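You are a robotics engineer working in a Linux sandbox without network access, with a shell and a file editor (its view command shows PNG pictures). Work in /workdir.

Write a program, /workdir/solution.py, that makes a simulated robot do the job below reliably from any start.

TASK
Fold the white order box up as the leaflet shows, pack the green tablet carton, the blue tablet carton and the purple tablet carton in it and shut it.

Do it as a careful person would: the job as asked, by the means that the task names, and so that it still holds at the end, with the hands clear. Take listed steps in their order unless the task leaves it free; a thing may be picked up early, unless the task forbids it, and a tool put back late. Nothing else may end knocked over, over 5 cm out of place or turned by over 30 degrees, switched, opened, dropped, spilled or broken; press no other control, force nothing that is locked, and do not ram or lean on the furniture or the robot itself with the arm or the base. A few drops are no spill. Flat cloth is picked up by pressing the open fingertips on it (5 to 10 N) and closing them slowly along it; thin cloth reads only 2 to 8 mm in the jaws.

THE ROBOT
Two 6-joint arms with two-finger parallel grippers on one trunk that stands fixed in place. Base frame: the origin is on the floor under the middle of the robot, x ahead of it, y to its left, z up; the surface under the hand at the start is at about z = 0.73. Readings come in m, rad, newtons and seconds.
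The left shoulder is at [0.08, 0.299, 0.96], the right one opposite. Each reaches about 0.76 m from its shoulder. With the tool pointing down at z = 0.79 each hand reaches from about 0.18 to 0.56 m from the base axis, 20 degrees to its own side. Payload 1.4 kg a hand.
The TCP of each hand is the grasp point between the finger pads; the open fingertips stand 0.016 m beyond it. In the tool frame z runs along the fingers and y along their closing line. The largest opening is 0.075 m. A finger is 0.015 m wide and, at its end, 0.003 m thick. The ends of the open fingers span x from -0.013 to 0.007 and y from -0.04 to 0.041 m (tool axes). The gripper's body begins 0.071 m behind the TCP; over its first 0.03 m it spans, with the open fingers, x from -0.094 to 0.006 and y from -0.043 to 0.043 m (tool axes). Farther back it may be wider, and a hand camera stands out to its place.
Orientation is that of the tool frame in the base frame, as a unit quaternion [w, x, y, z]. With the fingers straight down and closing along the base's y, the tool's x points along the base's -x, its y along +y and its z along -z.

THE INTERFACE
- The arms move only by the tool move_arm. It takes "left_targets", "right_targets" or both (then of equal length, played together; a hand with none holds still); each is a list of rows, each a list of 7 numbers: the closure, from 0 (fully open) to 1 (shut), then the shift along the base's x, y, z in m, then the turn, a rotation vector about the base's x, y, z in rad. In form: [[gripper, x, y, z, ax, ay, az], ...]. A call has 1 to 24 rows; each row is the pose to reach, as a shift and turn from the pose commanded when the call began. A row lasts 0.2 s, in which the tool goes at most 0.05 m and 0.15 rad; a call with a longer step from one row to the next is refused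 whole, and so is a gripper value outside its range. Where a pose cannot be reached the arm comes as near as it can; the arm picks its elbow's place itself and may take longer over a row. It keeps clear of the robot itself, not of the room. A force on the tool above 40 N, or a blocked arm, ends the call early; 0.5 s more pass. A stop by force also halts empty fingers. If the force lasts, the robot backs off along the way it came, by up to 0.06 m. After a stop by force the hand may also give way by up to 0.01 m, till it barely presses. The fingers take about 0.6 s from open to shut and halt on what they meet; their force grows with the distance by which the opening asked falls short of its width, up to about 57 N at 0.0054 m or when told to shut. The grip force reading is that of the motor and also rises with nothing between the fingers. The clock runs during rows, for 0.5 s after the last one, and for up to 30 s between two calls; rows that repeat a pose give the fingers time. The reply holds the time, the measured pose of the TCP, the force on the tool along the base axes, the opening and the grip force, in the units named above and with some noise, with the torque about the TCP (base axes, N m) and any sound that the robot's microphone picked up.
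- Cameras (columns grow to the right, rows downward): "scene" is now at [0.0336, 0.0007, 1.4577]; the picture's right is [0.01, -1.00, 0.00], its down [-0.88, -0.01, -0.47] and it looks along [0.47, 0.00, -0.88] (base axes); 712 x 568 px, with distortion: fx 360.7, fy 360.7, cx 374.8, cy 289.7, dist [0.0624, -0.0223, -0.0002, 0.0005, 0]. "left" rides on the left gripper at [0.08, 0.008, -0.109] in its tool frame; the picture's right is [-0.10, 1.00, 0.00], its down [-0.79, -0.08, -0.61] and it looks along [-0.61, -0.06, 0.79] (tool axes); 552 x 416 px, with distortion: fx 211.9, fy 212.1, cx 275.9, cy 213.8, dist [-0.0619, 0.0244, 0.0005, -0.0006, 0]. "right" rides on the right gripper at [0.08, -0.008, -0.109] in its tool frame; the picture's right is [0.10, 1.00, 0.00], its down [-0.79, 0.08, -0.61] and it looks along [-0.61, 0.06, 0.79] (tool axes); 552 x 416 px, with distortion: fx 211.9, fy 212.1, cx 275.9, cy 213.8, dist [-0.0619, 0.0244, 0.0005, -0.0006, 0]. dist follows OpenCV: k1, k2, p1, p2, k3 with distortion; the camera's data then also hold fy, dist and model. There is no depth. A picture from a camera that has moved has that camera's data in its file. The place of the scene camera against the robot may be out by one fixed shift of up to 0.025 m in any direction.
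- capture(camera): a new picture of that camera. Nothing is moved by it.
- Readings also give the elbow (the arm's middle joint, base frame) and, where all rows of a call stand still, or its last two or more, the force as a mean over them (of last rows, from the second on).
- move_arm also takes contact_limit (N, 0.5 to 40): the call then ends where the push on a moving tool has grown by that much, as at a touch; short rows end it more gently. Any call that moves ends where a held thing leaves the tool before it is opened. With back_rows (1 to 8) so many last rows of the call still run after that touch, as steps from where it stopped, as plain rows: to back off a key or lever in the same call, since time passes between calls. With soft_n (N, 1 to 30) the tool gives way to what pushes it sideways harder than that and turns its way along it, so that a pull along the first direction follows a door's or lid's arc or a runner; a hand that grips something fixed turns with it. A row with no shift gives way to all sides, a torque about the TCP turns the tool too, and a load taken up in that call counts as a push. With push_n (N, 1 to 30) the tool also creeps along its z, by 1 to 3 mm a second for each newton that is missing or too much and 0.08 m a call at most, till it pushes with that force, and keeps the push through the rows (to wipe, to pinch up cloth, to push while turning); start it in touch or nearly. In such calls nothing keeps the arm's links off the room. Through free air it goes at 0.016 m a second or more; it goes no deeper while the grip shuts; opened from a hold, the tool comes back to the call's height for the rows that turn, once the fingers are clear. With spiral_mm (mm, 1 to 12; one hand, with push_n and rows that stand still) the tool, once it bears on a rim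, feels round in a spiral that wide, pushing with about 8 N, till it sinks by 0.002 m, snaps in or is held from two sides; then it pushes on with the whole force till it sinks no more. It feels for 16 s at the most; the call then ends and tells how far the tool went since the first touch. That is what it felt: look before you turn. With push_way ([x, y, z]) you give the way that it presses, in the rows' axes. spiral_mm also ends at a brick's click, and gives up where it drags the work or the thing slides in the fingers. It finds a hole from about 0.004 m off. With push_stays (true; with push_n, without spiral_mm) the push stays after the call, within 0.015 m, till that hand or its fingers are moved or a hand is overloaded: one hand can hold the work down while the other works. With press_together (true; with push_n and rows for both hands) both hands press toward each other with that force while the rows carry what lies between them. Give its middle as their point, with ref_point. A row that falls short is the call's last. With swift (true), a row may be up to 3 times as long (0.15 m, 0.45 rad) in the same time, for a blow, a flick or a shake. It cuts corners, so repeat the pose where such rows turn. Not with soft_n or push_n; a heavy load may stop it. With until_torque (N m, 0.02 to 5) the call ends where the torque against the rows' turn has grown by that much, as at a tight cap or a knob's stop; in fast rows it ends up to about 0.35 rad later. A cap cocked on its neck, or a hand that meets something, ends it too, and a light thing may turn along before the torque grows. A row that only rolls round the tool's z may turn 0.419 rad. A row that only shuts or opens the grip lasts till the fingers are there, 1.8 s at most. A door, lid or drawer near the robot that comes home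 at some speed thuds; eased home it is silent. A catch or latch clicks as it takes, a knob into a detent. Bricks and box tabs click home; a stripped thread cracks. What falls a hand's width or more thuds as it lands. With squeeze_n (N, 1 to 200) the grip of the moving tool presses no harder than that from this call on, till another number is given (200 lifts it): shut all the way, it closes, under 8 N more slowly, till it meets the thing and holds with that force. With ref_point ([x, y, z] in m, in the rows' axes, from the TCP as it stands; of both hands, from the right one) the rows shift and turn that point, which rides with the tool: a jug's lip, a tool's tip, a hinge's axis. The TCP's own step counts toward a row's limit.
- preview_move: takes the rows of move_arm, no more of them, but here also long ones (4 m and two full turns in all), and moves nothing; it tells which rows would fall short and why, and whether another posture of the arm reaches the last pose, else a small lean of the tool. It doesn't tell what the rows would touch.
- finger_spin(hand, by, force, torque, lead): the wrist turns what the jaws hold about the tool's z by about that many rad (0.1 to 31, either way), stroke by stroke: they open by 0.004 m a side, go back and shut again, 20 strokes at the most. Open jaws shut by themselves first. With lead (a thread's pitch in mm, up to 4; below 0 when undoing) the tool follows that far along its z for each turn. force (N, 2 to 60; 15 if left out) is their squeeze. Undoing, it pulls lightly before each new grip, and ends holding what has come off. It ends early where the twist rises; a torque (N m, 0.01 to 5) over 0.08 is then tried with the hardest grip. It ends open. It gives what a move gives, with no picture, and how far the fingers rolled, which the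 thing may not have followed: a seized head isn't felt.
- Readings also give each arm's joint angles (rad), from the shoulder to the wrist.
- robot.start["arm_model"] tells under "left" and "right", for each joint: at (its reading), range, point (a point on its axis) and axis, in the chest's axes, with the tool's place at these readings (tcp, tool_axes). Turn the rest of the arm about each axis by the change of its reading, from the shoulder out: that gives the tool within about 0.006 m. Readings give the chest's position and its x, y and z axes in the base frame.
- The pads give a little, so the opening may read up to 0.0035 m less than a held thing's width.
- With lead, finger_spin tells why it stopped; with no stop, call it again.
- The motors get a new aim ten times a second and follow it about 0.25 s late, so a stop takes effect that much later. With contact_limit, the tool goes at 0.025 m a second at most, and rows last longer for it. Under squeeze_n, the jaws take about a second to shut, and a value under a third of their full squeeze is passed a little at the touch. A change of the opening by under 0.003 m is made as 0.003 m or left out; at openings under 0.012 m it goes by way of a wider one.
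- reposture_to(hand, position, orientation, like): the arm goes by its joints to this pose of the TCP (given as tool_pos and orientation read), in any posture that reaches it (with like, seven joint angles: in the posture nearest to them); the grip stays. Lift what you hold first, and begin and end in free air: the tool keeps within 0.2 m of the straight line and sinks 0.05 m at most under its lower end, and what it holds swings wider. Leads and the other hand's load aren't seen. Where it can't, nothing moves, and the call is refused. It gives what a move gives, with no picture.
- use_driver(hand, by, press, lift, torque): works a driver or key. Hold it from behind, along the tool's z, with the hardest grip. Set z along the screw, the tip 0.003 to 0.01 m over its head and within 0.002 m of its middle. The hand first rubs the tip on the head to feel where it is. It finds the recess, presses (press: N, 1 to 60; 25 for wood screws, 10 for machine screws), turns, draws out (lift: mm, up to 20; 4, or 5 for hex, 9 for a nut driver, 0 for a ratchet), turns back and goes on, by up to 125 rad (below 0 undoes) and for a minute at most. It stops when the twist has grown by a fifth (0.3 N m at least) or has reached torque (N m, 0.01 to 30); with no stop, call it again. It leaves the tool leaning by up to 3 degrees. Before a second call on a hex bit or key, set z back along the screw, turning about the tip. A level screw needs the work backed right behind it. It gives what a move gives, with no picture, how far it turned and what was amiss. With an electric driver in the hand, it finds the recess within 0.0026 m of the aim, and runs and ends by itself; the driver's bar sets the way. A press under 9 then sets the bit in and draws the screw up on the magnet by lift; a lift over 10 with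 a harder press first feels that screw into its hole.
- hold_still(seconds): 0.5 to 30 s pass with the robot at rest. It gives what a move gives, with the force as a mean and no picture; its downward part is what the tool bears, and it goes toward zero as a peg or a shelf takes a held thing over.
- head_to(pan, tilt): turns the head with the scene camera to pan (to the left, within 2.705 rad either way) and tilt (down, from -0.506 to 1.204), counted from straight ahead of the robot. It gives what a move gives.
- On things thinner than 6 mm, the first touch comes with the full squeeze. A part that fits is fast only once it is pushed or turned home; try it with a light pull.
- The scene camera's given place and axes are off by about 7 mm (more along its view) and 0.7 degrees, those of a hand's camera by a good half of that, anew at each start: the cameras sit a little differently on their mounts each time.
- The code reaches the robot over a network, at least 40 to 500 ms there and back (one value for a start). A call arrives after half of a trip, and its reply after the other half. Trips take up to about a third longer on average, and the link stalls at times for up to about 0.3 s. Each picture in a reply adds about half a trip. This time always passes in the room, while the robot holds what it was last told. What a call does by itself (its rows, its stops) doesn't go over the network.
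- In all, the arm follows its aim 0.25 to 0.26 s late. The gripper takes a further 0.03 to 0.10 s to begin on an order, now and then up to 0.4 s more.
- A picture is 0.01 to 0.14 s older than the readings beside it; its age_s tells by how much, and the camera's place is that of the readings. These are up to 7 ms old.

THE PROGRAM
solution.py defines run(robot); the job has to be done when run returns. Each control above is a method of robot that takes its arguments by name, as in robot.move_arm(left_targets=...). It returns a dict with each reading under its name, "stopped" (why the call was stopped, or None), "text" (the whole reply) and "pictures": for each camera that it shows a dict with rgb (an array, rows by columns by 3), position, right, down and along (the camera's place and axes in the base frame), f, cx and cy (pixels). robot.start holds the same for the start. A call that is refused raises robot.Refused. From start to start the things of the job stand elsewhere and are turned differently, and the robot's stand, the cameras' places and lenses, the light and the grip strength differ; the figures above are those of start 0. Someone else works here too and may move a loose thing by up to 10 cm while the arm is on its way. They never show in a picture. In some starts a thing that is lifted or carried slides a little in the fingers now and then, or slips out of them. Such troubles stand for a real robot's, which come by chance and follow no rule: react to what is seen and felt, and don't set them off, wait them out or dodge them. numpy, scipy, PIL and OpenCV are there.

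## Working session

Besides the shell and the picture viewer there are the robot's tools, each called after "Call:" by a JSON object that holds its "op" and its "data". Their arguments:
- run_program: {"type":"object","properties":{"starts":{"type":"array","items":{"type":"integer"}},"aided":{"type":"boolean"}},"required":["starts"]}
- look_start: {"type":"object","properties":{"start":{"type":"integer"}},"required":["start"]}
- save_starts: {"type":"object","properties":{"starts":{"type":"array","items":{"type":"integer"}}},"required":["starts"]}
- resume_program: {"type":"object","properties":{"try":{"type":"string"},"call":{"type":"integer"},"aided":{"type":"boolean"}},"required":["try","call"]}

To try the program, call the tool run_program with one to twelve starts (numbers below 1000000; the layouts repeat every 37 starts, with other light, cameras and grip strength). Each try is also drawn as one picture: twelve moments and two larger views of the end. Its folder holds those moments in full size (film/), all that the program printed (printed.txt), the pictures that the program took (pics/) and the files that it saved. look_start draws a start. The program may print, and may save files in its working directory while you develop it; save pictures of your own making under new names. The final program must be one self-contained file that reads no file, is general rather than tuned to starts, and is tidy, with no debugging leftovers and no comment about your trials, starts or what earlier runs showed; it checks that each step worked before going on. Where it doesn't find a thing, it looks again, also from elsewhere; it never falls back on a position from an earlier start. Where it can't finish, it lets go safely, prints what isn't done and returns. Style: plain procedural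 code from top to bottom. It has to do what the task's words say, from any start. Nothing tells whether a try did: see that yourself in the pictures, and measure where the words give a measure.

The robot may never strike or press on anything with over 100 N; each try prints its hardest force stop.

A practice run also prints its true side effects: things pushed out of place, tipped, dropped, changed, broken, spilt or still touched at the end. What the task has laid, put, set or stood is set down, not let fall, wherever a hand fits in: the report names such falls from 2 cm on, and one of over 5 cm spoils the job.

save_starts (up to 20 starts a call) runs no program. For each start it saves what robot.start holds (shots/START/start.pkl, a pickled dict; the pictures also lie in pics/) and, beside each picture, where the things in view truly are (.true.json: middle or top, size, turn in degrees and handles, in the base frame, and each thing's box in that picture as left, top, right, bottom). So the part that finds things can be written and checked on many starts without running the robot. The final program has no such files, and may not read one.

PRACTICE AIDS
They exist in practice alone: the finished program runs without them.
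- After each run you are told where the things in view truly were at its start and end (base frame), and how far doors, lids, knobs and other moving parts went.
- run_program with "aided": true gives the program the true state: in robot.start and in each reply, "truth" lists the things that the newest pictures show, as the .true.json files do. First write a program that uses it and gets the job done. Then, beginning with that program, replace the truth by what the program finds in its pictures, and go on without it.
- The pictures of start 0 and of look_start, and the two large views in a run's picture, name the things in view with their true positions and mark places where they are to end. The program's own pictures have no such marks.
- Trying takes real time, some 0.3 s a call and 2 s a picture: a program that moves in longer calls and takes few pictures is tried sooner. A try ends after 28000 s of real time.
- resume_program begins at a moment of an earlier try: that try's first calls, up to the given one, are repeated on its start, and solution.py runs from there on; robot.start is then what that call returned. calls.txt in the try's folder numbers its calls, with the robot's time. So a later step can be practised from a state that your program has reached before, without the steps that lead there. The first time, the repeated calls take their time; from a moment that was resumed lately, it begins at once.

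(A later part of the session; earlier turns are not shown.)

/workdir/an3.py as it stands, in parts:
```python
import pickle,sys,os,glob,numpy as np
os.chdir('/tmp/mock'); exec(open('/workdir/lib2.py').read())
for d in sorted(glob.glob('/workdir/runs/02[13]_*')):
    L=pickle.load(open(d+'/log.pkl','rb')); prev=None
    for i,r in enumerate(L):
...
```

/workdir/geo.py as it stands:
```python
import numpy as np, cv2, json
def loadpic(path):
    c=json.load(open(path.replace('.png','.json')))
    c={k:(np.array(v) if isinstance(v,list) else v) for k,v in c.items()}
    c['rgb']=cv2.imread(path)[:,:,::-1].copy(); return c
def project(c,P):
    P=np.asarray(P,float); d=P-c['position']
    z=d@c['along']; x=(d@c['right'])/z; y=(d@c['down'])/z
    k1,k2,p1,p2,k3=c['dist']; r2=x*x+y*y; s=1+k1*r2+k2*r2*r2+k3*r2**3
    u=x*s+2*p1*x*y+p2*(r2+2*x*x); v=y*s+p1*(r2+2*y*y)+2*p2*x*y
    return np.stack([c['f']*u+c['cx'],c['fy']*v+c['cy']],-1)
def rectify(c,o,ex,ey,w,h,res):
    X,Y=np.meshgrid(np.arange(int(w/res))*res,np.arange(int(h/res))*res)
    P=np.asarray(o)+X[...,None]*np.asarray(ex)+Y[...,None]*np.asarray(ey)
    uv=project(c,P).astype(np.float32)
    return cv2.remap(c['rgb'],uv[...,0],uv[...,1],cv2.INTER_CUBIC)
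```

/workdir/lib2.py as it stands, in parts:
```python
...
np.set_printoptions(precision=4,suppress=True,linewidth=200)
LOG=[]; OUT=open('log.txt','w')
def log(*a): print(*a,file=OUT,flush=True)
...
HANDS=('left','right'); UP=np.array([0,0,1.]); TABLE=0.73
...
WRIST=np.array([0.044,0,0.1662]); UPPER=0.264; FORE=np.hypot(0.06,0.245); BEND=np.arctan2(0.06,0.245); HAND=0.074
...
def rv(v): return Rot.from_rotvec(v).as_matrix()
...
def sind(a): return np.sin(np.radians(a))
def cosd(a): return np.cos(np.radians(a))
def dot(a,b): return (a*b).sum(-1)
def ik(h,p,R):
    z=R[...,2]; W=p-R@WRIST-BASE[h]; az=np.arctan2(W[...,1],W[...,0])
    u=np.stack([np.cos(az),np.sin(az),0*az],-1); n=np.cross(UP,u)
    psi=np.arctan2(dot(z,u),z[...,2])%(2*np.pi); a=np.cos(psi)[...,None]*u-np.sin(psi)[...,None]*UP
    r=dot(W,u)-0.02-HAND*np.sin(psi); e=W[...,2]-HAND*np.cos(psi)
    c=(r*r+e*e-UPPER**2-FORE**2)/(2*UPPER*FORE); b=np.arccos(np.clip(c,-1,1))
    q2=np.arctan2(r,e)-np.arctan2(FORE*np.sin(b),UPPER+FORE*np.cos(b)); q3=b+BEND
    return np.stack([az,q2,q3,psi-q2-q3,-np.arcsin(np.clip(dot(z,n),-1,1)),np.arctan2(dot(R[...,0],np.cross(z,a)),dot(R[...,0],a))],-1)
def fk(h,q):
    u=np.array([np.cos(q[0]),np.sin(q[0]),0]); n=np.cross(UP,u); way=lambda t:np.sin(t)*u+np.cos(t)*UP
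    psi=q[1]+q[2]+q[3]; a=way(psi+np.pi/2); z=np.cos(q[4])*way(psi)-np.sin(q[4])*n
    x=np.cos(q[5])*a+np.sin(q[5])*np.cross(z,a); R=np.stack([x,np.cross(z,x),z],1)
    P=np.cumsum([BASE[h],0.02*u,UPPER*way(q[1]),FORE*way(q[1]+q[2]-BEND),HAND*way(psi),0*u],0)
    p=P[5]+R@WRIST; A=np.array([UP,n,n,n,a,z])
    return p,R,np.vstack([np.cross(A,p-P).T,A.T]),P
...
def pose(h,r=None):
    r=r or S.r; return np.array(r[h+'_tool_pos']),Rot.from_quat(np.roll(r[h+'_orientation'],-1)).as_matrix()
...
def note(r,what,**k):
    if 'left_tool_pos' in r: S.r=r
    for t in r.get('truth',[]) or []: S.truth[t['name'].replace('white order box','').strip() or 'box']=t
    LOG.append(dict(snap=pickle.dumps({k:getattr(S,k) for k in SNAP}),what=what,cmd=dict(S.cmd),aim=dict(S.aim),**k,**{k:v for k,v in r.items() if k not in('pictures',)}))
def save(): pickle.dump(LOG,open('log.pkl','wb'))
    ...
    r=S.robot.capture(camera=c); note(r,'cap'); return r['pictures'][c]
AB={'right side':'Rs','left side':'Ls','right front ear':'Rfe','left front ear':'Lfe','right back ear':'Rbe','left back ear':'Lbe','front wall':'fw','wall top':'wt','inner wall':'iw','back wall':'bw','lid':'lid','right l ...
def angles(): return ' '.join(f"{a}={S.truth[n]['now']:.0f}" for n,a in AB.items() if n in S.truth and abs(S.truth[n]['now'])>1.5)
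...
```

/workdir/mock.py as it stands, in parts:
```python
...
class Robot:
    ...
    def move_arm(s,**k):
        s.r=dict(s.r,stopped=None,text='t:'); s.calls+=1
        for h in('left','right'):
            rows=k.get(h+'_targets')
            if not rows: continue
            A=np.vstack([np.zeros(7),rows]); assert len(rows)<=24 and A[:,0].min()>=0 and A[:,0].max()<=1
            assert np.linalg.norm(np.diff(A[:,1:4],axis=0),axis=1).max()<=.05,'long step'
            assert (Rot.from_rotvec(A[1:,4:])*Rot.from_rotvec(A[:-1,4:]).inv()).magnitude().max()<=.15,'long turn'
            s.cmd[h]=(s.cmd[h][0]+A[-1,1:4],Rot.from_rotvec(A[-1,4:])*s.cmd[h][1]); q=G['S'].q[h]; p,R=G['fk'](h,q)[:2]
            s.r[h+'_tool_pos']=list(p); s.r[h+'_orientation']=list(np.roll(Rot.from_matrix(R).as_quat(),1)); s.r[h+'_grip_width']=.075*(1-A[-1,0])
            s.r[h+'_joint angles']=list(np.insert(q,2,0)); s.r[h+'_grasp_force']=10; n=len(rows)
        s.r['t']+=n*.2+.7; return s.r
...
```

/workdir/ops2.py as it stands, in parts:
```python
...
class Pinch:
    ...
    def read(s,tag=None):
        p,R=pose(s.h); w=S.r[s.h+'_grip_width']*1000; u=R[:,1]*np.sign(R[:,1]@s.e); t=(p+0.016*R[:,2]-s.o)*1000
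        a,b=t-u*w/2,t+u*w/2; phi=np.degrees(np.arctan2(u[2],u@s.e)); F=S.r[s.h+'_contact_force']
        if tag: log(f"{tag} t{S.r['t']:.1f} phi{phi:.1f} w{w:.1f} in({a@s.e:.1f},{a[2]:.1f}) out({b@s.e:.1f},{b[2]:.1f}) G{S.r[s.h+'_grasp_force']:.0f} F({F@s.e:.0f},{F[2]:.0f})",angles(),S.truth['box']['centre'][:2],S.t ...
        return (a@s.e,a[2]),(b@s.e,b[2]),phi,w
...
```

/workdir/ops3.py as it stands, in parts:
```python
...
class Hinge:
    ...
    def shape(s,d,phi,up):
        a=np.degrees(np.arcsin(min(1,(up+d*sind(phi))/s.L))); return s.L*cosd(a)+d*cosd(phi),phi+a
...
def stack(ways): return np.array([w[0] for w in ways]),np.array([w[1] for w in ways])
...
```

```bash
cd /workdir; for s in 4 6 13; do echo == $s; cut -c1-200 runs/026_start$s/log.txt; done
```

```text
== 4
level -0.4 z -1.4
twist left (0, 0) 12 hand 23.0 box [0. 0. 0.] T [0.13, 0.15, -0.22]
twist left (0, 0) 12 hand -22.0 box [0. 0. 0.] T [-0.28, 0.0, 0.24]
level -0.3 z -2.0
twist left (0, 77) 12 hand 25.0 box [ 1. -1.  1.] T [0.01, 0.06, -0.25]
twist left (0, 77) 12 hand -21.0 box [ 2.  2. -2.] T [-0.05, 0.06, 0.21]
level -0.0 z -1.1
twist left (-107, 0) 12 hand 25.0 box [20. -5. 10.] T [0.02, -0.01, -0.2]
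twist left (-107, 0) 12 hand -23.0 box [1. 0. 1.] T [0.06, 0.37, 0.12]
level 0.8 z -0.7
twist left (0, 0) 6 hand 24.0 box [0. 0. 0.] T [0.16, 0.14, -0.12]
twist left (0, 0) 6 hand -24.0 box [0. 0. 0.] T [0.13, 0.05, 0.04]
level 0.5 z 0.2
twist right (0, 0) 12 hand 26.0 box [0. 0. 0.] T [-0.35, -0.28, -0.15]
twist right (0, 0) 12 hand -24.0 box [0. 0. 0.] T [-0.44, 0.02, 0.07]
level -0.9 z 0.3
twist right (107, 0) 8 hand 23.0 box [0. 0. 0.] T [-0.15, 0.25, -0.14]
twist right (107, 0) 8 hand -22.0 box [10. -1. -5.] T [0.0, -0.11, 0.19]
== 6
level -0.3 z -2.6
twist left (0, 0) 12 hand 22.0 box [-1.  0.  1.] T [-0.36, -0.14, -0.13]
twist left (0, 0) 12 hand -21.0 box [ 2.  1. -1.] T [0.2, 0.02, 0.18]
level 0.4 z -2.9
twist left (0, 77) 12 hand 26.0 box [0. 0. 0.] T [0.43, 0.17, -0.14]
twist left (0, 77) 12 hand -24.0 box [0. 0. 0.] T [0.41, -0.11, 0.06]
level -0.2 z 1.2
twist left (-107, 0) 12 hand 24.0 box [0. 0. 0.] T [0.15, -0.34, -0.12]
twist left (-107, 0) 12 hand -22.0 box [0. 0. 0.] T [-0.02, -0.42, 0.11]
level 0.0 z -2.5
twist left (0, 0) 6 hand 24.0 box [-2.  0.  1.] T [0.25, 0.09, -0.1]
twist left (0, 0) 6 hand -24.0 box [-8.  0. -3.] T [0.09, 0.0, 0.09]
level -0.7 z -1.2
twist right (0, 0) 12 hand 24.0 box [-1.  0.  1.] T [0.1, -0.14, -0.3]
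twist right (0, 0) 12 hand -21.0 box [0. 0. 0.] T [0.43, -0.08, 0.12]
level 0.3 z -2.1
twist right (107, 0) 8 hand 22.0 box [-7. -2.  3.] T [0.09, -0.26, -0.19]
twist right (107, 0) 8 hand -22.0 box [ 6.  1. -3.] T [0.02, -0.02, 0.12]
== 13
level -0.7 z -1.2
twist left (0, 0) 12 hand 25.0 box [0. 1. 2.] T [-0.13, 0.02, -0.35]
twist left (0, 0) 12 hand -21.0 box [ 0.  2. -2.] T [-0.09, -0.5, 0.15]
level -0.4 z -0.5
twist left (0, 77) 12 hand 22.0 box [-3.  3.  3.] T [-0.11, -0.07, -0.36]
twist left (0, 77) 12 hand -21.0 box [ 3.  2. -2.] T [-0.14, -0.44, 0.14]
skip (-107, 0)
level -0.6 z -0.7
twist left (0, 0) 6 hand 24.0 box [0. 2. 2.] T [-0.08, 0.1, -0.03]
twist left (0, 0) 6 hand -22.0 box [-1.  1. -1.] T [-0.07, -0.22, 0.12]
level 0.2 z 0.1
twist right (0, 0) 12 hand 23.0 box [0. 0. 0.] T [-0.13, 0.49, -0.12]
twist right (0, 0) 12 hand -22.0 box [ 0. -2. -3.] T [0.05, 0.17, 0.35]
level 0.9 z -0.5
twist right (107, 0) 8 hand 24.0 box [0. 3. 2.] T [0.26, 0.04, -0.16]
twist right (107, 0) 8 hand -22.0 box [ -5. -10.  -7.] T [-0.11, 0.04, 0.19]
```

```bash
cd /workdir
cat > vis.py <<'E'
def mirror(o): return [(-x,y) for x,y in o[::-1]]
def both(o): return o+mirror(o)
EAR_F=[(89,-53.3),(89,-104),(116,-104),(126,-53.3)]; EAR_B=[(126,53.3),(126,90),(116,99),(89,99),(89,53.3)]
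SIDE=[(86.5,-53.3),(127.5,-53.3),(127.5,53.3),(86.5,53.3)]
WING=[(82,100),(95,104),(107,115),(112,128),(112,170),(82,198)]
# name: parent, a point of the crease, the way from the crease into the panel, outline on the flat blank (mm, anticlockwise)
PANELS={'floor':(None,(0,0),(0,1),both([(86.5,-56.5),(86.5,56.5)])),
 'right side':('floor',(86.5,0),(1,0),SIDE),'left side':('floor',(-86.5,0),(-1,0),mirror(SIDE)),
 'right front ear':('right side',(107,-53.3),(0,-1),EAR_F),'left front ear':('left side',(-107,-53.3),(0,-1),mirror(EAR_F)),
 'right back ear':('right side',(107,53.3),(0,1),EAR_B),'left back ear':('left side',(-107,53.3),(0,1),mirror(EAR_B)),
 'front wall':('floor',(0,-56.5),(0,-1),both([(86,-97.6),(86,-56.5)])),
 'wall top':('front wall',(0,-97.6),(0,-1),both([(82,-104.4),(82,-97.6)])),
 'inner wall':('wall top',(0,-104.4),(0,-1),both([(82,-144),(82,-104.4)])),
 'back wall':('floor',(0,56.5),(0,1),both([(86,56.5),(86,97.6)])),
 'lid':('back wall',(0,97.6),(0,1),both([(82,97.6),(82,200.6)])),
 'right lid wing':('lid',(82,150),(1,0),WING),'left lid wing':('lid',(-82,150),(-1,0),mirror(WING)),
 'lid flap':('lid',(0,200.6),(0,1),both([(75,200.6),(66,233.6)]))}
SLOTS=[[(29,-52),(29,-48),(66,-48),(66,-52)]]; SLOTS.append(mirror(SLOTS[0]))
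NAMES=list(PANELS); CARD=0.003
def outline_points():
    out=[]
    for k,(parent,at,way,outline) in enumerate(PANELS.values()):
        for o in [outline]+(SLOTS if k==0 else []):
            o=np.array(o,float)
            for a,b in zip(o,np.roll(o,-1,0)):
                L=np.linalg.norm(b-a); n=np.array([(b-a)[1],-(b-a)[0]])/L; m=int(L/4+.5)
                for t in (np.arange(m)+.5)/m:
                    p=a+(b-a)*t; joined=any(j!=k and cv2.pointPolygonTest(np.float32(v[3]),tuple(p+n*.7),False)>0 for j,v in enumerate(PANELS.values()))
                    if not joined: out.append((k,*p/1000,*n))
    return np.array(out)
EDGE=outline_points(); OWNER=EDGE[:,0].astype(int)
def frames(b):
    "rotation and shift of every panel (flat blank to base frame) for b = x, y, yaw and the 14 fold angles in degrees"
    R=[rv([0,0,np.radians(b[2])])]; t=[np.array([b[0],b[1],TABLE+CARD/2])]
    for a,(parent,at,way,_) in zip(b[3:],list(PANELS.values())[1:]):
        j=NAMES.index(parent); at=np.array([*at,0])/1000; x,y=way[1],-way[0]; K=np.array([[0,0,y],[0,0,-x],[-y,x,0]]); F=np.eye(3)+sind(a)*K+(1-cosd(a))*K@K
        R.append(R[j]@F); t.append(t[j]+R[j]@(at-F@at))
    return np.array(R),np.array(t)
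def project(c,P):
    d=(P-c['at'])@c['R']; z=np.maximum(d[...,2],1e-3); x=d[...,0]/z; y=d[...,1]/z; k1,k2,p1,p2,k3=c['dist']; r=np.minimum(x*x+y*y,3); s=1+r*(k1+r*(k2+r*k3))
    return np.stack([c['f']*(x*s+2*p1*x*y+p2*(r+2*x*x))+c['cx'],c['fy']*(y*s+p1*(r+2*y*y)+2*p2*x*y)+c['cy']],-1)
def sample(im,uv,border=0):
    flat=np.clip(uv.reshape(-1,uv.shape[-2],2),-9999,9999).astype(np.float32)
    return cv2.remap(im,flat[...,0],flat[...,1],cv2.INTER_LINEAR,borderValue=border).reshape(uv.shape[:-1]+im.shape[2:])
def develop(pic):
    c=dict(pic,at=np.array(pic['position'],float),R=np.array([pic['right'],pic['down'],pic['along']],float).T); u,_,v=np.linalg.svd(c['R']); c['R']=u@v
    im=cv2.GaussianBlur(pic['rgb'].astype(np.float32),(0,0),.7); c['light']=np.log(im.mean(2)+6); c['warm']=np.log((im[...,0]+6)/(im[...,2]+6))
    dark=np.uint8(c['light']<np.percentile(c['light'],90)-.85)
    c['seen']=1-np.float32(cv2.dilate(cv2.morphologyEx(dark,cv2.MORPH_OPEN,np.ones((5,5))),np.ones((7,7))))
    return c
def nudged(c,d):
    R=rv(d[3:]); return dict(c,at=c['pivot']+d[:3]+R@(c['at']-c['pivot']),R=R@c['R'])
def inside(o,p):
    o=np.array(o)/1000; a=o; b=np.roll(o,-1,0); x=p[:,:1]; y=p[:,1:2]
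    return (((a[:,1]>y)!=(b[:,1]>y))&(x<a[:,0]+(y-a[:,1])*(b[:,0]-a[:,0])/(b[:,1]-a[:,1]+1e-12))).sum(1)%2==1
def hits(eye,P,R,t):
    "for each panel, how far along the rays from eye to P it is met (1 at P, inf where it is missed)"
    out=np.full((len(R),len(P)),np.inf)
    for k,v in enumerate(PANELS.values()):
        e=(eye-t[k])@R[k]; d=(P-eye)@R[k]; s=(np.sign(e[2])*CARD/2-e[2])/np.where(abs(d[:,2])<1e-9,1e-9,d[:,2]); p=e+s[:,None]*d; ok=(s>0)&inside(v[3],p)
        if k==0: ok&=~inside(SLOTS[0],p)&~inside(SLOTS[1],p)
        out[k,ok]=s[ok]
    return out
def edge_points(b,side):
    R,t=frames(b); return np.einsum('nij,nj->ni',R[OWNER],np.c_[EDGE[:,1:3],side*CARD/2])+t[OWNER],R,t
def contour(c,b):
    R,t=frames(b); height=np.einsum('ki,ki->k',c['at']-t,R[:,:,2]); side=np.sign(height)[OWNER]; P,R,t=edge_points(b,side)
    N=np.einsum('nij,nj->ni',R[OWNER,:,:2],EDGE[:,3:]); T=np.cross(R[OWNER,:,2],N); uv=project(c,P)
    along=project(c,P+.001*T)-uv; n=along[:,::-1]*[1,-1]; size=np.linalg.norm(n,axis=1); n/=size[:,None]+1e-9; across=dot(project(c,P+.001*N)-uv,n); n*=np.sign(across)[:,None]
    h=hits(c['at'],P,R,t); h[OWNER,np.arange(len(P))]=np.inf; d=(P-c['at'])@c['R']
    ok=(h.min(0)>.985)&(d[:,2]>.03)&(np.hypot(d[:,0],d[:,1])<1.7*d[:,2])&(size>.1)
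    ok&=(sample(c['seen'],uv)>.99)
    cut=dot(project(c,P-(side*CARD)[:,None]*R[OWNER,:,2])-uv,n)
    out=P+N*(.0015/np.maximum(abs(across),.3))[:,None]; h=hits(c['at'],out,R,t); h[OWNER,np.arange(len(P))]=np.inf
    return dict(ok=ok,uv=uv,n=n,side=side,size=size,across=abs(across),plain=np.isinf(h.min(0))|(cut>.8))
def whiteness(c,b):
    R,t=frames(b); g=np.stack(np.meshgrid(np.arange(-.2,.21,.008),np.arange(-.22,.31,.008),[0]),-1).reshape(-1,3)@R[0].T+t[0]
    uv=project(c,g); d=(g-c['at'])@c['R']; ok=(sample(c['seen'],uv)>.99)&(np.hypot(d[:,0],d[:,1])<1.7*d[:,2]); card=np.isfinite(hits(c['at'],g,R,t).min(0))
    warm=sample(c['warm'],uv); light=sample(c['light'],uv)
    if (ok&card).sum()<20 or (ok&~card).sum()<20: return False
    w0=np.percentile(warm[ok&card],40); w1=max(np.percentile(warm[ok&~card],60),w0+.1); l0=np.median(light[ok&card])
    c['white']=np.float32(np.clip((w1-c['warm'])/(w1-w0),0,1)*np.clip((c['light']-l0+1.0)/.5,0,1)); c['levels']=(w0,w1,l0); return True
def responses(c,k,reach,span):
    s=np.arange(-reach-span,reach+span+.01,.5); L=k['uv'][:,None]+s[:,None]*k['n'][:,None]; m=int(2*span)
    def step(im):
        a=np.cumsum(np.pad(sample(im,L),((0,0),(1,0))),1); n=len(s)-2*m; return (a[:,m:m+n]-a[:,:n]-a[:,2*m+1:]+a[:,m+1:m+1+n])/m
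    clear=cv2.erode(np.float32(sample(c['seen'],L)>.99),np.ones((1,2*m+1)))[:,m:-m]
    r=np.maximum(step(c['white']),np.where(k['plain'],.5,1)[:,None]*np.minimum(abs(step(c['light']))*4,.6))
    return s[m:-m],r*clear
def fit(c,b,sb,sc,reaches=(24,14,8,4,3,2)):
    "refine box state b and camera nudge d; sb and sc are how unsure they are"
    b0=np.array(b,float); sig=np.r_[sb,sc]; free=np.flatnonzero(sig>0); z=np.zeros(len(sig))
    now=lambda z:(nudged(c,z[17:]),b0+z[:17])
    for reach in reaches:
        cc,b=now(z)
        if not whiteness(cc,b): return b0,np.zeros(6),0,None
        k=contour(cc,b); s,r=responses(cc,k,reach,max(1.5,reach/5)); J=np.zeros((len(r),len(free)))
        for i,j in enumerate(free):
            e=z.copy(); e[j]+=sig[j]*.01; c2,b2=now(e); J[:,i]=dot(project(c2,edge_points(b2,k['side'])[0])-k['uv'],k['n'])*100
        u=z[free]/sig[free]; du=0*u; base=k['ok']*np.minimum(k['size']*4,3)/3
        for width in reach*np.array([.7,.5,.35,.25]):
            width=max(width,.8); w=np.maximum(r-.12,0)**2*np.exp(-.5*((s-(J@du)[:,None])/width)**2); tot=w.sum(1); mean=(w*s).sum(1)/(tot+1e-9)
            W=base*tot/(tot+.15)/(width**2+1)/3; H=(J.T*W)@J+np.eye(len(u)); du=np.linalg.solve(H,(J.T*W)@mean-u)
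        z[free]+=du*sig[free]
    good=(r*(abs(s-(J@du)[:,None])<1.3)).max(1)>.25; cov=np.zeros((len(z),len(z))); cov[np.ix_(free,free)]=np.linalg.inv(H)*np.outer(sig[free],sig[free])
    k['good']=good; k['cov']=cov; k['white']=cc['white']
    return b0+z[:17],z[17:],(good*base).sum()/(base.sum()+10),k
E
cat > vt.py <<'E'
import numpy as np, cv2, pickle, json, glob, os, sys, time
_s=open('/workdir/lib2.py').read().replace("OUT=open('log.txt','w')","OUT=sys.stdout"); exec(_s); exec(open('/workdir/vis.py').read())
import geo
def truthb(T):
    b=T['box']; return np.array([*b['centre'][:2],b['yaw']]+[T[n]['now'] if n in T else 0 for n in NAMES[1:]])
def pics(d):
    L=pickle.load(open(d+'/log.pkl','rb')); F=[f for f in sorted(glob.glob(d+'/pics/*.png')) if '/000_' not in f]; out=[]; i=0
    for r in L:
        if 'left_tool_pos' in r: last=r
        if r['what']=='cap': f=F[i]; i+=1; out.append((f,f[:-4].split('_')[-1],last,pickle.loads(r['snap'])))
    return out
def draw(c,b,k=None,up=1):
    im=cv2.resize(c['rgb'],None,fx=up,fy=up,interpolation=cv2.INTER_CUBIC); q=contour(c,b)
    for i in np.flatnonzero(q['ok']):
        cv2.circle(im,tuple(((q['uv'][i]+.5)*up*16-8).astype(int).tolist()),14,(0,160,0) if k is not None and k['good'][i] else (255,0,0),-1,cv2.LINE_AA,4)
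    return im
def sheet(ims,n,f='pics/v1.png'):
    ims=list(ims)+[ims[0]*0]*(-len(ims)%n); cv2.imwrite('/workdir/'+f,np.vstack([np.hstack(ims[i:i+n]) for i in range(0,len(ims),n)])[:,:,::-1])
E
cat > t1.py <<'E'
exec(open('vt.py').read())
res={}; ims=[]
for st in(4,6,13):
    for f,h,r,sn in pics(f'runs/026_start{st}'):
        if h=='scene': continue
        if r['t']>110: continue
        c=develop(geo.loadpic(f)); c['pivot']=pose(h,r)[0]; b=truthb(sn['truth']); t=time.time()
        b2,d,q,k=fit(c,b,np.zeros(17),[.008]*3+[.06]*3)
        print(st,h[0],f[-14:-10],(d[:3]*1000).round(1),np.degrees(d[3:]).round(1),round(q,2),k and k['ok'].sum(),round(time.time()-t,2))
        res[f]=(h,r,b,d,q,k and k['cov'][17:,17:]); ims.append(draw(nudged(c,d),b,k))
pickle.dump(res,open('/tmp/fits.pkl','wb')); sheet(ims[::12],3)
E
python3 t1.py
```

```text
4 l s/00 [ 4.6 -0.5  1.8] [-1.4 -0.5 -0. ] 0.89 217 0.08
4 l s/00 [ 3.1  2.  -0.1] [-1.1 -1.4  0.7] 0.92 312 0.08
4 l s/00 [-4.5  6.5 -1.2] [-0.6 -1.7 -0.6] 0.87 289 0.08
4 l s/01 [-5.4  2.2 -0.7] [-0.9 -1.8 -0.3] 0.89 224 0.08
4 l s/01 [-0.3 -1.   2.8] [-1.9 -0.5 -0. ] 0.92 305 0.08
4 l s/01 [-1.3  0.5  0.7] [-1.4 -0.8  0.3] 0.88 285 0.07
4 l s/01 [ 4.   3.2 -1.9] [-1.6 -1.7  0.2] 0.91 366 0.08
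4 l s/02 [ 5.1  1.6 -1.4] [-1.  -2.5  1. ] 0.92 370 0.08
4 l s/02 [2.1 4.1 1.3] [-1.2 -2.3 -0.2] 0.88 224 0.08
4 l s/02 [-7.7  1.2  6.4] [-1.6 -0.1 -0.3] 0.82 132 0.08
4 l s/02 [ 3.2 -2.6  3.8] [-0.8 -1.   0.7] 0.86 366 0.08
4 l s/03 [ 2.7 -3.7  0.6] [-1.4  0.1 -0.3] 0.87 319 0.08
4 r /034 [-1.7  2.2  4.5] [ 2.4 -0.7 -0.9] 0.88 341 0.08
4 r /037 [-2.5  2.  -1.9] [ 2.4 -3.  -1.5] 0.92 172 0.08
4 r /039 [-4.7  1.1  5.6] [ 0.3 -1.9 -0.9] 0.81 203 0.08
4 r /041 [-1.5 -0.   1.2] [ 2.7 -1.1 -1.5] 0.86 231 0.07
4 r /044 [-4.2 -0.3  7. ] [ 2.1 -1.2 -0.9] 0.85 398 0.08
4 r /046 [-1.1  6.  -0.4] [ 2.4 -0.7 -1.4] 0.92 298 0.08
4 r /049 [-6.3  2.8  4.1] [ 2.7 -0.7 -0.4] 0.83 310 0.08
4 r /051 [-7.8 -4.3  6.8] [ 0.9 -2.4 -1.5] 0.84 174 0.08
4 r /053 [-6.3 -0.2 11.1] [ 1.7 -3.8 -0.8] 0.86 217 0.07
4 r /056 [-4.1 -1.7  6.1] [ 2.4 -1.  -0.8] 0.9 314 0.08
4 r /058 [-1.1  1.6  5.5] [ 2.9 -2.3 -1.3] 0.86 321 0.08
4 r /061 [-8.8  0.8  7.9] [ 2.5 -2.7 -0.3] 0.84 148 0.08
6 l s/00 [-2.1  7.8  1.4] [-1.4  4.  -4.5] 0.87 241 0.08
6 l s/00 [-2.5 10.4 -1.8] [-1.7  2.5 -4.2] 0.88 367 0.08
6 l s/00 [-7.9 10.5 -1.4] [-1.5  1.5 -4.8] 0.87 320 0.08
6 l s/01 [-8.3  2.5  0.3] [-1.1  3.3 -5.1] 0.86 224 0.08
6 l s/01 [-3.6 15.4 -3.4] [ 2.6  4.3 -4.2] 0.9 339 0.08
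6 l s/01 [-1.8 17.6 -9.3] [ 3.   2.3 -4.8] 0.86 288 0.08
6 l s/01 [-3.7 10.2 -1.6] [-1.3  3.  -4.7] 0.87 413 0.08
6 l s/02 [-2.6 14.5 -5.3] [ 1.3  3.  -4.9] 0.86 371 0.09
6 l s/02 [-1.7  6.1  1.4] [-2.5  1.5 -4. ] 0.93 407 0.08
6 l s/02 [-2.9 12.8  2.8] [-0.8  1.4 -4.3] 0.84 253 0.08
6 l s/02 [-11.7  -2.2  -1.2] [-0.4  3.4 -5.4] 0.78 135 0.08
6 l s/03 [ 1.4 12.2 -0.2] [-1.   2.4 -4.2] 0.86 398 0.08
6 r /036 [-1.4 -6.8 -4.4] [-2.2  1.6 -0.3] 0.79 164 0.08
6 r /039 [ 0.7 -4.1 -9. ] [-2.3  1.3 -0.3] 0.87 350 0.08
6 r /042 [ 1.7 -1.9 -6.7] [-0.9  0.8 -0.1] 0.9 159 0.08
6 r /044 [ 2.1 -8.6 -5.2] [-1.9  1.1 -0.1] 0.73 186 0.08
6 r /047 [ 6.2 -4.5 -6.6] [-0.9  1.8  0. ] 0.86 202 0.08
6 r /049 [ 3.3  0.5 -5.7] [-1.7  1.9  0.1] 0.86 366 0.08
6 r /052 [ 3.1 -2.5 -8.7] [-2.9  1.  -0.1] 0.89 325 0.08
6 r /055 [ 6.3 -9.2 -7.8] [-2.4  1.7  0.2] 0.86 279 0.08
6 r /057 [ 2.6 -5.9 -8.1] [-1.7  0.2 -0.1] 0.77 163 0.08
6 r /060 [-2.4 -4.4 -2. ] [-1.6 -0.3  0.6] 0.87 206 0.08
6 r /064 [ -0.8  -3.  -10.4] [-2.1  1.9 -0.1] 0.89 310 0.08
6 r /066 [-5.5 -0.3 -4.5] [-1.4  1.2 -0.1] 0.84 295 0.08
13 l s/00 [-0.2  9.3  1.2] [ 1.6  2.8 -1. ] 0.79 259 0.08
13 l s/00 [-1.1 12.1 -3. ] [ 1.8  1.4 -0.7] 0.83 360 0.09
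13 l s/00 [-3.6 10.  -7.5] [ 1.6  2.2 -1. ] 0.9 354 0.08
13 l s/01 [-5.7  2.8 -3.9] [ 1.3  2.6 -1.1] 0.87 255 0.08
13 l s/01 [ 4.9 19.9 -7.7] [ 2.4  0.9 -0.8] 0.85 293 0.08
13 l s/01 [-0.5 12.1 -4.3] [ 1.7  0.9 -1.4] 0.83 371 0.08
13 l s/01 [ 0.   7.8 -1.5] [ 1.5  1.  -0.7] 0.89 388 0.08
13 l s/02 [-0.5 13.6 -1.3] [ 1.4  1.3 -1.4] 0.83 297 0.08
13 l s/02 [-9.  -0.2 -8.6] [ 0.8  1.8 -1.2] 0.91 206 0.08
13 l s/02 [ 5.4 11.4 -3.6] [ 1.8  1.9 -0.5] 0.88 365 0.08
13 l s/02 [ 3.  12.4 -2.6] [ 2.4  2.6 -0.7] 0.88 293 0.08
13 l s/03 [-5.7  6.7 -4.8] [ 1.8  1.8 -0.9] 0.89 239 0.08
13 r /035 [-4.3 -1.2 -7.9] [ 1.   0.8 -4.7] 0.83 312 0.07
13 r /037 [-2.  -1.5 -5.1] [ 0.4 -1.8 -4.9] 0.84 324 0.07
13 r /040 [ 4.2  4.7 -5.5] [-0.  -0.4 -4.4] 0.84 201 0.08
13 r /042 [  4.3   0.7 -10.2] [ 1.2 -1.9 -4.8] 0.8 157 0.08
13 r /044 [ 2.8  2.3 -7.6] [-0.5 -0.1 -4.9] 0.85 200 0.08
13 r /047 [ 2.2  2.1 -6.8] [ 0.5  0.1 -5.5] 0.86 185 0.08
13 r /049 [ -3.9   1.2 -10.9] [-0.4 -0.4 -5.3] 0.88 345 0.08
13 r /052 [ 1.6 -0.  -7.8] [ 0.8 -0.  -4.4] 0.86 258 0.07
13 r /054 [ 0.7  0.9 -3.8] [-0.1 -2.3 -3.7] 0.76 194 0.08
13 r /056 [ 4.6 -2.2 -3.7] [ 1.2  1.4 -4.3] 0.88 140 0.08
13 r /059 [5.2 2.8 3. ] [ 0.2 -1.6 -3.7] 0.75 194 0.07
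13 r /062 [-2.8 -1.  -8.1] [ 2.1  1.  -4.3] 0.79 290 0.08
```

View /workdir/pics/v1.png

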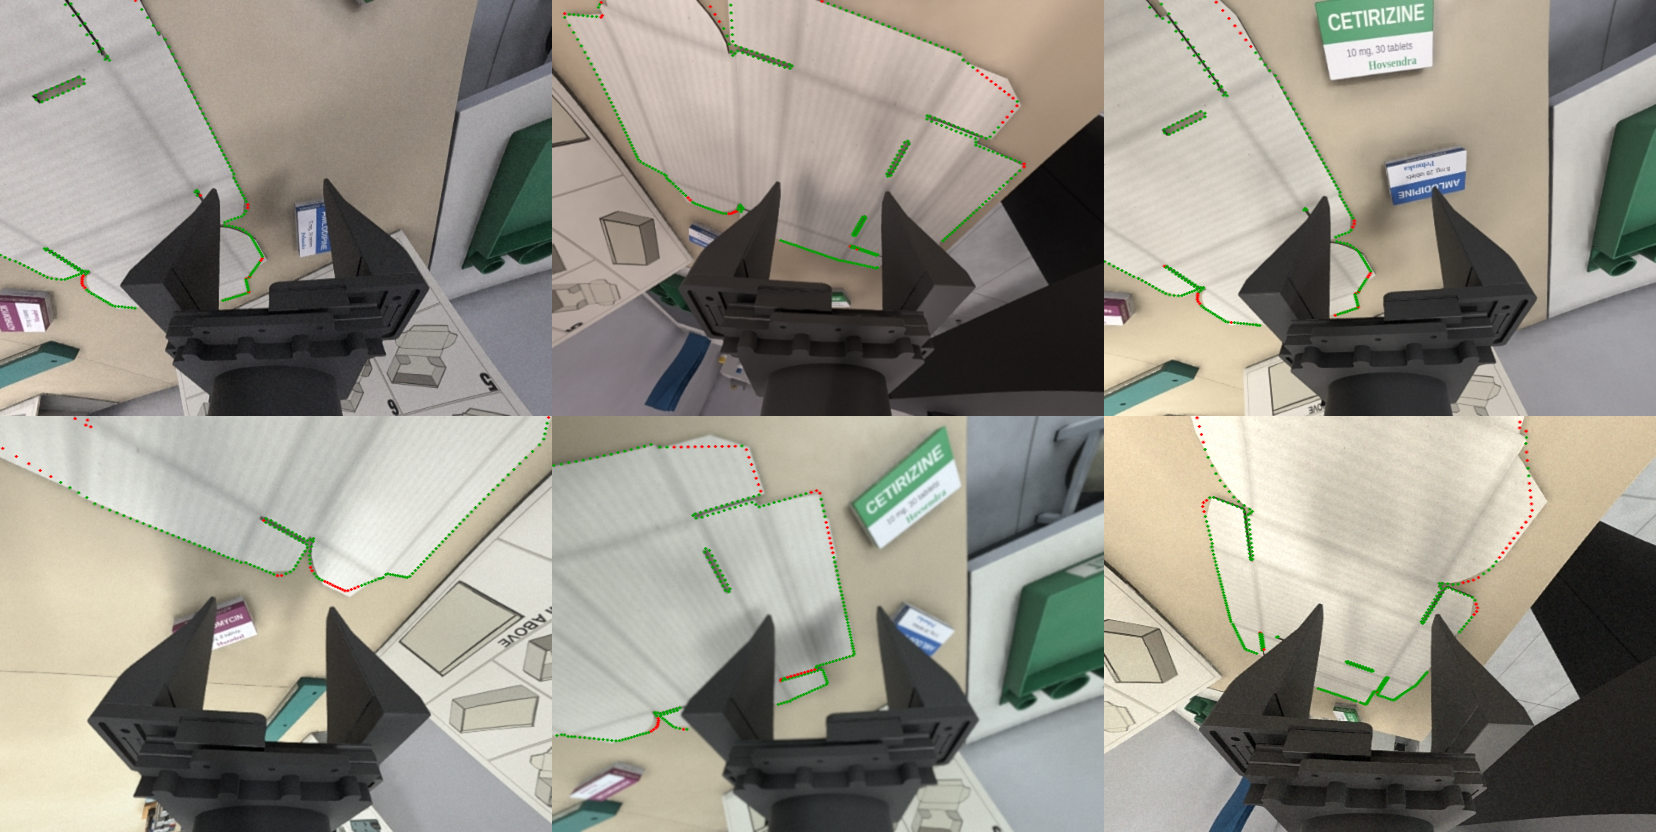

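```bash
cd /workdir; cat > t2.py <<'E'
exec(open('vt.py').read())
res=pickle.load(open('/tmp/fits.pkl','rb')); K=4.
X,Y=np.meshgrid(np.arange(-135*K,135*K+1)/K,np.arange(-152*K,242*K)/K); acc=0; wt=0
for f,(h,r,b,d,q,cov) in res.items():
    c=develop(geo.loadpic(f)); c['pivot']=pose(h,r)[0]; c=nudged(c,d); whiteness(c,b); R,t=frames(b)
    P=np.stack([X/1000,Y/1000,0*X+.0015],-1)@R[0].T+t[0]; uv=project(c,P); e=(P-c['at'])@c['R']; D=np.linalg.norm(e,axis=-1)
    w=(sample(c['seen'],uv)>.99)*(np.hypot(e[...,0],e[...,1])<1.5*e[...,2])*((c['at'][2]-TABLE)/D**2)**4
    acc=acc+w*sample(c['white'],uv); wt=wt+w
m=(acc+acc[:,::-1])/(wt+wt[:,::-1]+1e-9); np.save('/tmp/m.npy',m)
x0=int(135*K)+int(20*K); im=np.dstack([np.uint8(m*200+40)]*3)[:,x0:].copy(); px=lambda p:(int((p[0]-20)*K*16),int((p[1]+152)*K*16))
for v in list(PANELS.values())+[(0,0,0,SLOTS[0])]: cv2.polylines(im,[np.array([px(p) for p in v[3]])],True,(255,0,0),1,cv2.LINE_AA,4)
n=im.shape[0]//2; sheet([im[:n],im[n:2*n]],2)
cs=cv2.findContours(np.uint8(m>.5),cv2.RETR_LIST,cv2.CHAIN_APPROX_NONE)[0]
for cn in cs:
    if len(cn)>100:
        a=cv2.approxPolyDP(cn,2.5,True)[:,0]/K-[135,152]; a=a[a[:,0]>0]
        if len(a): print([tuple(p) for p in a.round(1).tolist()])
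E
python3 t2.py
```

```text
[(29.5, -50.8), (30.5, -52.0), (63.0, -52.0), (64.8, -51.2), (65.0, -49.5), (63.2, -48.0), (30.2, -48.0)]
[(64.0, 233.0), (65.8, 231.5), (76.2, 201.0), (78.2, 199.2), (82.0, 198.2), (83.5, 192.0), (112.5, 180.2), (115.0, 177.2), (115.0, 139.0), (108.5, 125.0), (101.0, 113.8), (93.2, 106.0), (88.2, 102.8), (83.8, 101.5), (82.8, 98.0), (86.5, 94.5), (86.5, 55.5), (88.0, 52.8), (89.0, 53.8), (89.2, 97.8), (90.2, 99.2), (115.0, 99.0), (125.2, 79.0), (125.2, 53.8), (127.0, 51.0), (127.2, 47.5), (126.8, -53.2), (125.0, -56.0), (124.2, -87.0), (116.2, -102.8), (114.0, -105.5), (90.2, -105.5), (88.8, -104.2), (88.0, -97.2), (83.5, -99.0), (80.8, -138.2), (80.0, -141.2), (78.0, -142.5), (66.5, -142.2), (61.5, -145.0), (32.5, -145.0), (28.0, -142.0)]
```

View /workdir/pics/v1.png

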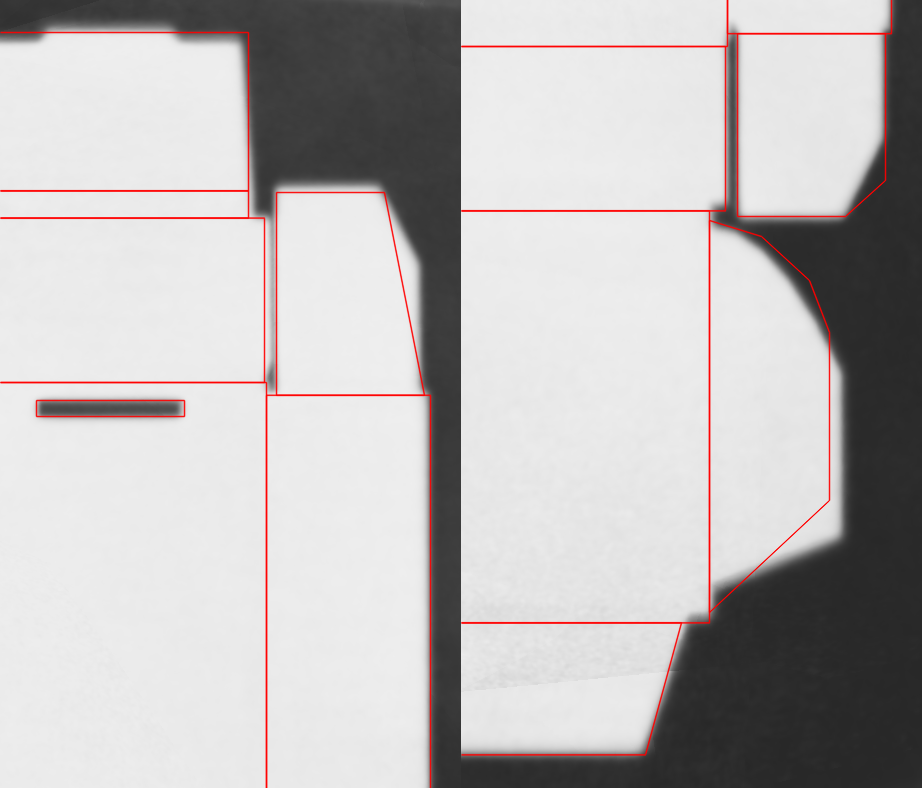

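```bash
cd /workdir; python3 - <<'E'
s=open('vis.py').read()
s=s.replace("EAR_F=[(89,-53.3),(89,-104),(116,-104),(126,-53.3)]; EAR_B=[(126,53.3),(126,90),(116,99),(89,99),(89,53.3)]","EAR_F=[(88.7,-53.3),(88.7,-105.5),(115,-105.5),(125,-86),(125,-53.3)]; EAR_B=[(125.2,53.3),(125.2,79),(115,99.3),(88.9,99.3),(88.9,53.3)]")
s=s.replace("SIDE=[(86.5,-53.3),(127.5,-53.3),(127.5,53.3),(86.5,53.3)]","SIDE=[(86.5,-53.3),(127.2,-53.3),(127.2,53.3),(86.5,53.3)]")
s=s.replace("WING=[(82,100),(95,104),(107,115),(112,128),(112,170),(82,198)]","WING=[(82,101),(88,102.7),(94,106.3),(101,113.7),(108.5,125),(115,139),(115,179.3),(82,192.3)]")
s=s.replace("both([(86,-97.6),(86,-56.5)])","both([(86.5,-97.6),(86.5,-56.5)])").replace("both([(82,-104.4),(82,-97.6)])","both([(83.3,-104.4),(83.3,-97.6)])")
s=s.replace("both([(82,-144),(82,-104.4)])","both([(29.5,-142.2),(31,-145.3),(63.5,-145.3),(65,-142.2),(80.5,-142.2),(83.2,-104.4)])")
s=s.replace("both([(86,56.5),(86,97.6)])","both([(86.5,56.5),(86.5,96.5),(82,97.6)])").replace("both([(82,97.6),(82,200.6)])","both([(82,97.6),(82,199),(76.5,200.6)])").replace("both([(75,200.6),(66,233.6)])","both([(76.5,200.6),(65.5,233.3)])")
s=s.replace("SLOTS=[[(29,-52),(29,-48),(66,-48),(66,-52)]]","SLOTS=[[(29.4,-52),(29.4,-48),(65,-48),(65,-52)]]")
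open('vis.py','w').write(s)
E
python3 t1.py | awk '{print $(NF-2)}' | tr '\n' ' '; python3 t2.py
cat > t3.py <<'E'
exec(open('vt.py').read())
from scipy.optimize import least_squares
res=pickle.load(open('/tmp/fits.pkl','rb'))
def tauG(h,q):
    # gravity torque shapes for joints 2..5 (unit-less)
    p,R,J,P=fk(h,q); A=J[3:].T; out=np.zeros(6)
    ms=[(1,(P[1]+P[2])/2,.9),(2,(P[2]+P[3])/2,.8),(3,(P[3]+P[4])/2,.4),(5,P[5]+R@WRIST*[1,1,1]*.4,1.0)]
    for j in range(6):
        for k,c,m in ms:
            if k>=j: out[j]+=A[j]@np.cross(c-P[j],-9.8*m*UP)
    return out
for mode in('none','rigid','joints','joints+cam','joints+cam+grav','joints+cam+grav+back'):
  E=[];X=[]
  for st in(4,6,13):
    D=[(h,np.delete(r[h+'_joint angles'],2),pose(h,r),b,d,cov,pickle.loads(r['snap'])['s'][h]) for f,(h,r,b,d,q,cov) in res.items() if f'start{st}/' in f and q>.6]
    def resid(x,raw=False):
        out=[]
        for h,q,(p,R),b,d,cov,sg in D:
            y=x[3:].reshape(2,-1)[HANDS.index(h)]; q=ik(h,p,R); J=fk(h,q)[2]; m=np.zeros(6)
            if mode=='rigid': m+=y[:6]*[.2,.2,.2,1,1,1]
            if 'joints' in mode: m+=J@y[:6]
            if 'cam' in mode: cp=R@np.array([.08,0,-.109]); w=R@y[9:12]; m+=np.r_[R@y[6:9]-np.cross(w,cp),w]
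            if 'grav' in mode: m+=J@(tauG(h,q)*np.r_[0,y[12:16],0])
            if 'back' in mode: m+=J@(sg*y[16:22])
            m+=np.r_[np.r_[x[:2],0]+np.cross(x[2]*UP,p-np.r_[b[:2],0]),x[2]*UP]
            e=d-m; out.append(e if raw else np.linalg.solve(np.linalg.cholesky(cov+np.diag([.001**2]*3+[.004**2]*3)),e))
        if raw: return np.array(out)
        return np.r_[np.concatenate(out),x/np.r_[.0004,.0004,.005,np.tile([.04]*6+[.003]*3+[.005]*3+[.005,.005,.03,.03]+[.005]*6,2)]]
    x=least_squares(resid,np.zeros(47),x_scale=.01).x; E.append(resid(x,True)); X.append(x)
  E=np.vstack(E); print(mode,(E[:,:3].std(0)*1000).round(1),np.degrees(E[:,3:].std(0)).round(2))
  if 'grav' in mode:
    for x in X:
      for y in x[3:].reshape(2,-1): print('   ',np.degrees(y[:6]).round(1),(y[6:9]*1000).round(1),np.degrees(y[9:12]).round(1),np.degrees(y[12:16]).round(2),np.degrees(y[16:]).round(2))
print('fit sd',np.median([np.sqrt(np.diag(v[5])) for v in res.values()],0)*[1000,1000,1000,57,57,57])
E
python3 t3.py
```

```text
0.95 0.96 0.96 0.95 0.95 0.96 0.96 0.96 0.95 0.93 0.96 0.95 0.96 0.94 0.95 0.95 0.96 0.96 0.95 0.95 0.94 0.94 0.95 0.93 0.96 0.96 0.96 0.95 0.95 0.96 0.97 0.96 0.96 0.95 0.93 0.95 0.92 0.96 0.94 0.95 0.94 0.95 0.96 0.95 0.93 0.95 0.96 0.95 0.96 0.95 0.96 0.93 0.95 0.92 0.94 0.96 0.94 0.96 0.94 0.94 0.96 0.96 0.95 0.93 0.95 0.95 0.97 0.96 0.94 0.93 0.95 0.92 [(29.5, -51.2), (30.2, -52.0), (63.5, -52.0), (65.0, -51.0), (65.0, -49.2), (63.0, -48.0), (30.5, -48.0), (29.5, -48.8)]
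[(64.2, 232.5), (67.2, 227.5), (76.2, 201.0), (77.8, 199.5), (82.0, 198.5), (83.0, 192.5), (85.5, 190.8), (113.0, 180.0), (114.8, 178.0), (114.5, 137.5), (108.2, 125.0), (100.5, 113.5), (95.2, 107.8), (88.8, 103.2), (83.5, 101.8), (82.5, 99.5), (82.8, 97.8), (86.5, 94.8), (86.2, 56.5), (88.0, 52.8), (89.0, 54.0), (89.0, 94.2), (90.0, 99.5), (114.8, 99.2), (125.0, 79.2), (125.0, 53.8), (126.8, 51.5), (127.0, -15.5), (126.8, -52.8), (125.0, -55.2), (124.2, -87.2), (115.8, -104.0), (113.8, -105.8), (90.5, -105.8), (89.0, -104.8), (88.5, -97.8), (83.8, -98.8), (80.8, -139.8), (79.2, -142.2), (65.5, -142.5), (62.0, -145.2), (45.8, -145.5), (32.5, -145.2), (29.0, -142.5)]
none [5.8 6.  4.9] [1.64 1.76 1.84]
rigid [3.5 3.5 2.5] [0.8  0.71 0.35]
joints [3.1 2.9 2. ] [0.41 0.5  0.31]
joints+cam [1.7 2.  2. ] [0.4  0.47 0.3 ]
joints+cam+grav [1.4 1.9 1.7] [0.4  0.41 0.31]
    [ 0.1 -1.4  2.  -2.6  0.4 -0.6] [-2.2  3.6 -3.7] [-0.1  0.  -0.1] [0.03 0.08 1.16 1.63] [-0.  0. -0. -0.  0.  0.]
    [ 0.  -3.1  2.6 -3.8 -1.2  0.3] [ 0.2 -3.9 -2.8] [0.1 0.2 0.1] [0.11 0.19 0.87 1.57] [0. 0. 0. 0. 0. 0.]
    [ 1.3  1.3 -1.9  2.   2.3  5.2] [ 3.   1.5 -1.4] [-0.   0.   0.1] [-0.06  0.31  0.77  0.14] [-0.  0.  0. -0. -0.  0.]
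    [-0.5  2.3 -1.6  2.2  0.4 -1.2] [-4.4  2.5  4.8] [-0.3 -0.2 -0.1] [-0.1   0.03  0.75 -1.66] [0. 0. 0. 0. 0. 0.]
    [ 0.6  2.6 -1.6  1.8 -0.4  1.1] [ 4.2  3.6 -1.5] [-0.2  0.2 -0.1] [-0.14  0.1   1.36  1.19] [ 0. -0.  0.  0. -0. -0.]
    [-0.5  1.   0.4 -1.8 -0.8  3.8] [0.2 0.7 1.1] [0.2 0.2 0. ] [-0.1   0.2   0.4   0.94] [0. 0. 0. 0. 0. 0.]
joints+cam+grav+back [1.3 1.6 1.5] [0.37 0.36 0.22]
    [ 0.1 -1.6  2.4 -2.7  0.4 -0.7] [-2.4  3.5 -3.7] [-0.  -0.  -0.1] [ 0.05 -0.    1.12  1.18] [-0.03 -0.07 -0.05  0.01 -0.17 -0.21]
    [ 0.  -3.4  2.5 -3.9 -1.3  0.2] [-0.  -4.1 -2.7] [0.  0.1 0.1] [0.12 0.27 0.95 1.55] [-0.01 -0.17 -0.2  -0.12 -0.14 -0.26]
    [ 1.3  0.4 -1.8  2.1  2.3  5.3] [ 2.4  1.3 -1.3] [-0.1 -0.   0.1] [ 0.05  0.29  0.81 -0.28] [-0.21 -0.11  0.18  0.14 -0.03 -0.03]
    [-0.5  2.4 -2.1  2.1  0.3 -1.2] [-4.5  2.4  4.1] [-0.3 -0.2 -0.1] [-0.11  0.17  0.68 -1.21] [-0.14 -0.06  0.04  0.04  0.02 -0.11]
    [ 0.6  1.7 -2.3  2.1 -0.5  1.1] [ 3.5  2.8 -0.2] [-0.1  0.2 -0. ] [-0.05  0.25  0.93  0.43] [-0.22 -0.08  0.03 -0.17 -0.23 -0.15]
    [-0.5  0.8  0.9 -1.8 -0.8  3.8] [-0.2  0.8  1.3] [0.2 0.1 0. ] [-0.08  0.06  0.42  0.79] [-0.09 -0.15 -0.2  -0.18 -0.18 -0.23]
fit sd [0.6787 0.725  0.6917 0.2576 0.2803 0.1483]
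```

```bash
cd /workdir
cat > t4.py <<'E'
exec(open('vt.py').read())
res=pickle.load(open('/tmp/fits.pkl','rb')); ims=[]
for f in list(res)[3::24]+list(res)[15::24]:
    h,r=res[f][:2]; c=develop(geo.loadpic(f)); p,R=pose(h,r); print(h,((c['at']-p)@R*1000).round(1),r[h+'_grip_width'],c['f'],c['cx'],c['cy'])
    row=[]
    for s in(-1,1):
        P=np.array([[.007,s*.0375,.016],[-.003,s*.0375,.016],[.007,s*.0405,.016],[.007,s*.0375,0],[-.013,s*.0375,.004]]); uv=project(c,P@R.T+p); o=(uv[0]-[20,12]).astype(int)
        im=cv2.resize(c['rgb'][o[1]:o[1]+50,o[0]:o[0]+40],None,fx=6,fy=6,interpolation=cv2.INTER_CUBIC); im=np.uint8(255*(im/255)**.6)
        for u in uv: cv2.circle(im,tuple(((u-o+.5)*6).astype(int).tolist()),2,(255,0,0),-1)
        row.append(im)
    ims.append(np.hstack(row))
sheet(ims,3)
E
python3 t4.py
```

```text
left [  79.5    7.9 -109.2] 0.075 211.9 275.9 213.8
left [  79.2    4.4 -107.6] 0.075 211.9 275.9 213.8
left [  78.4    7.4 -109.2] 0.075 211.9 275.9 213.8
right [  80.3   -8.2 -109.7] 0.075 211.9 275.9 213.8
right [  79.3   -4.4 -110.8] 0.075 211.9 275.9 213.8
right [  80.5   -6.6 -109.8] 0.075 211.9 275.9 213.8
```

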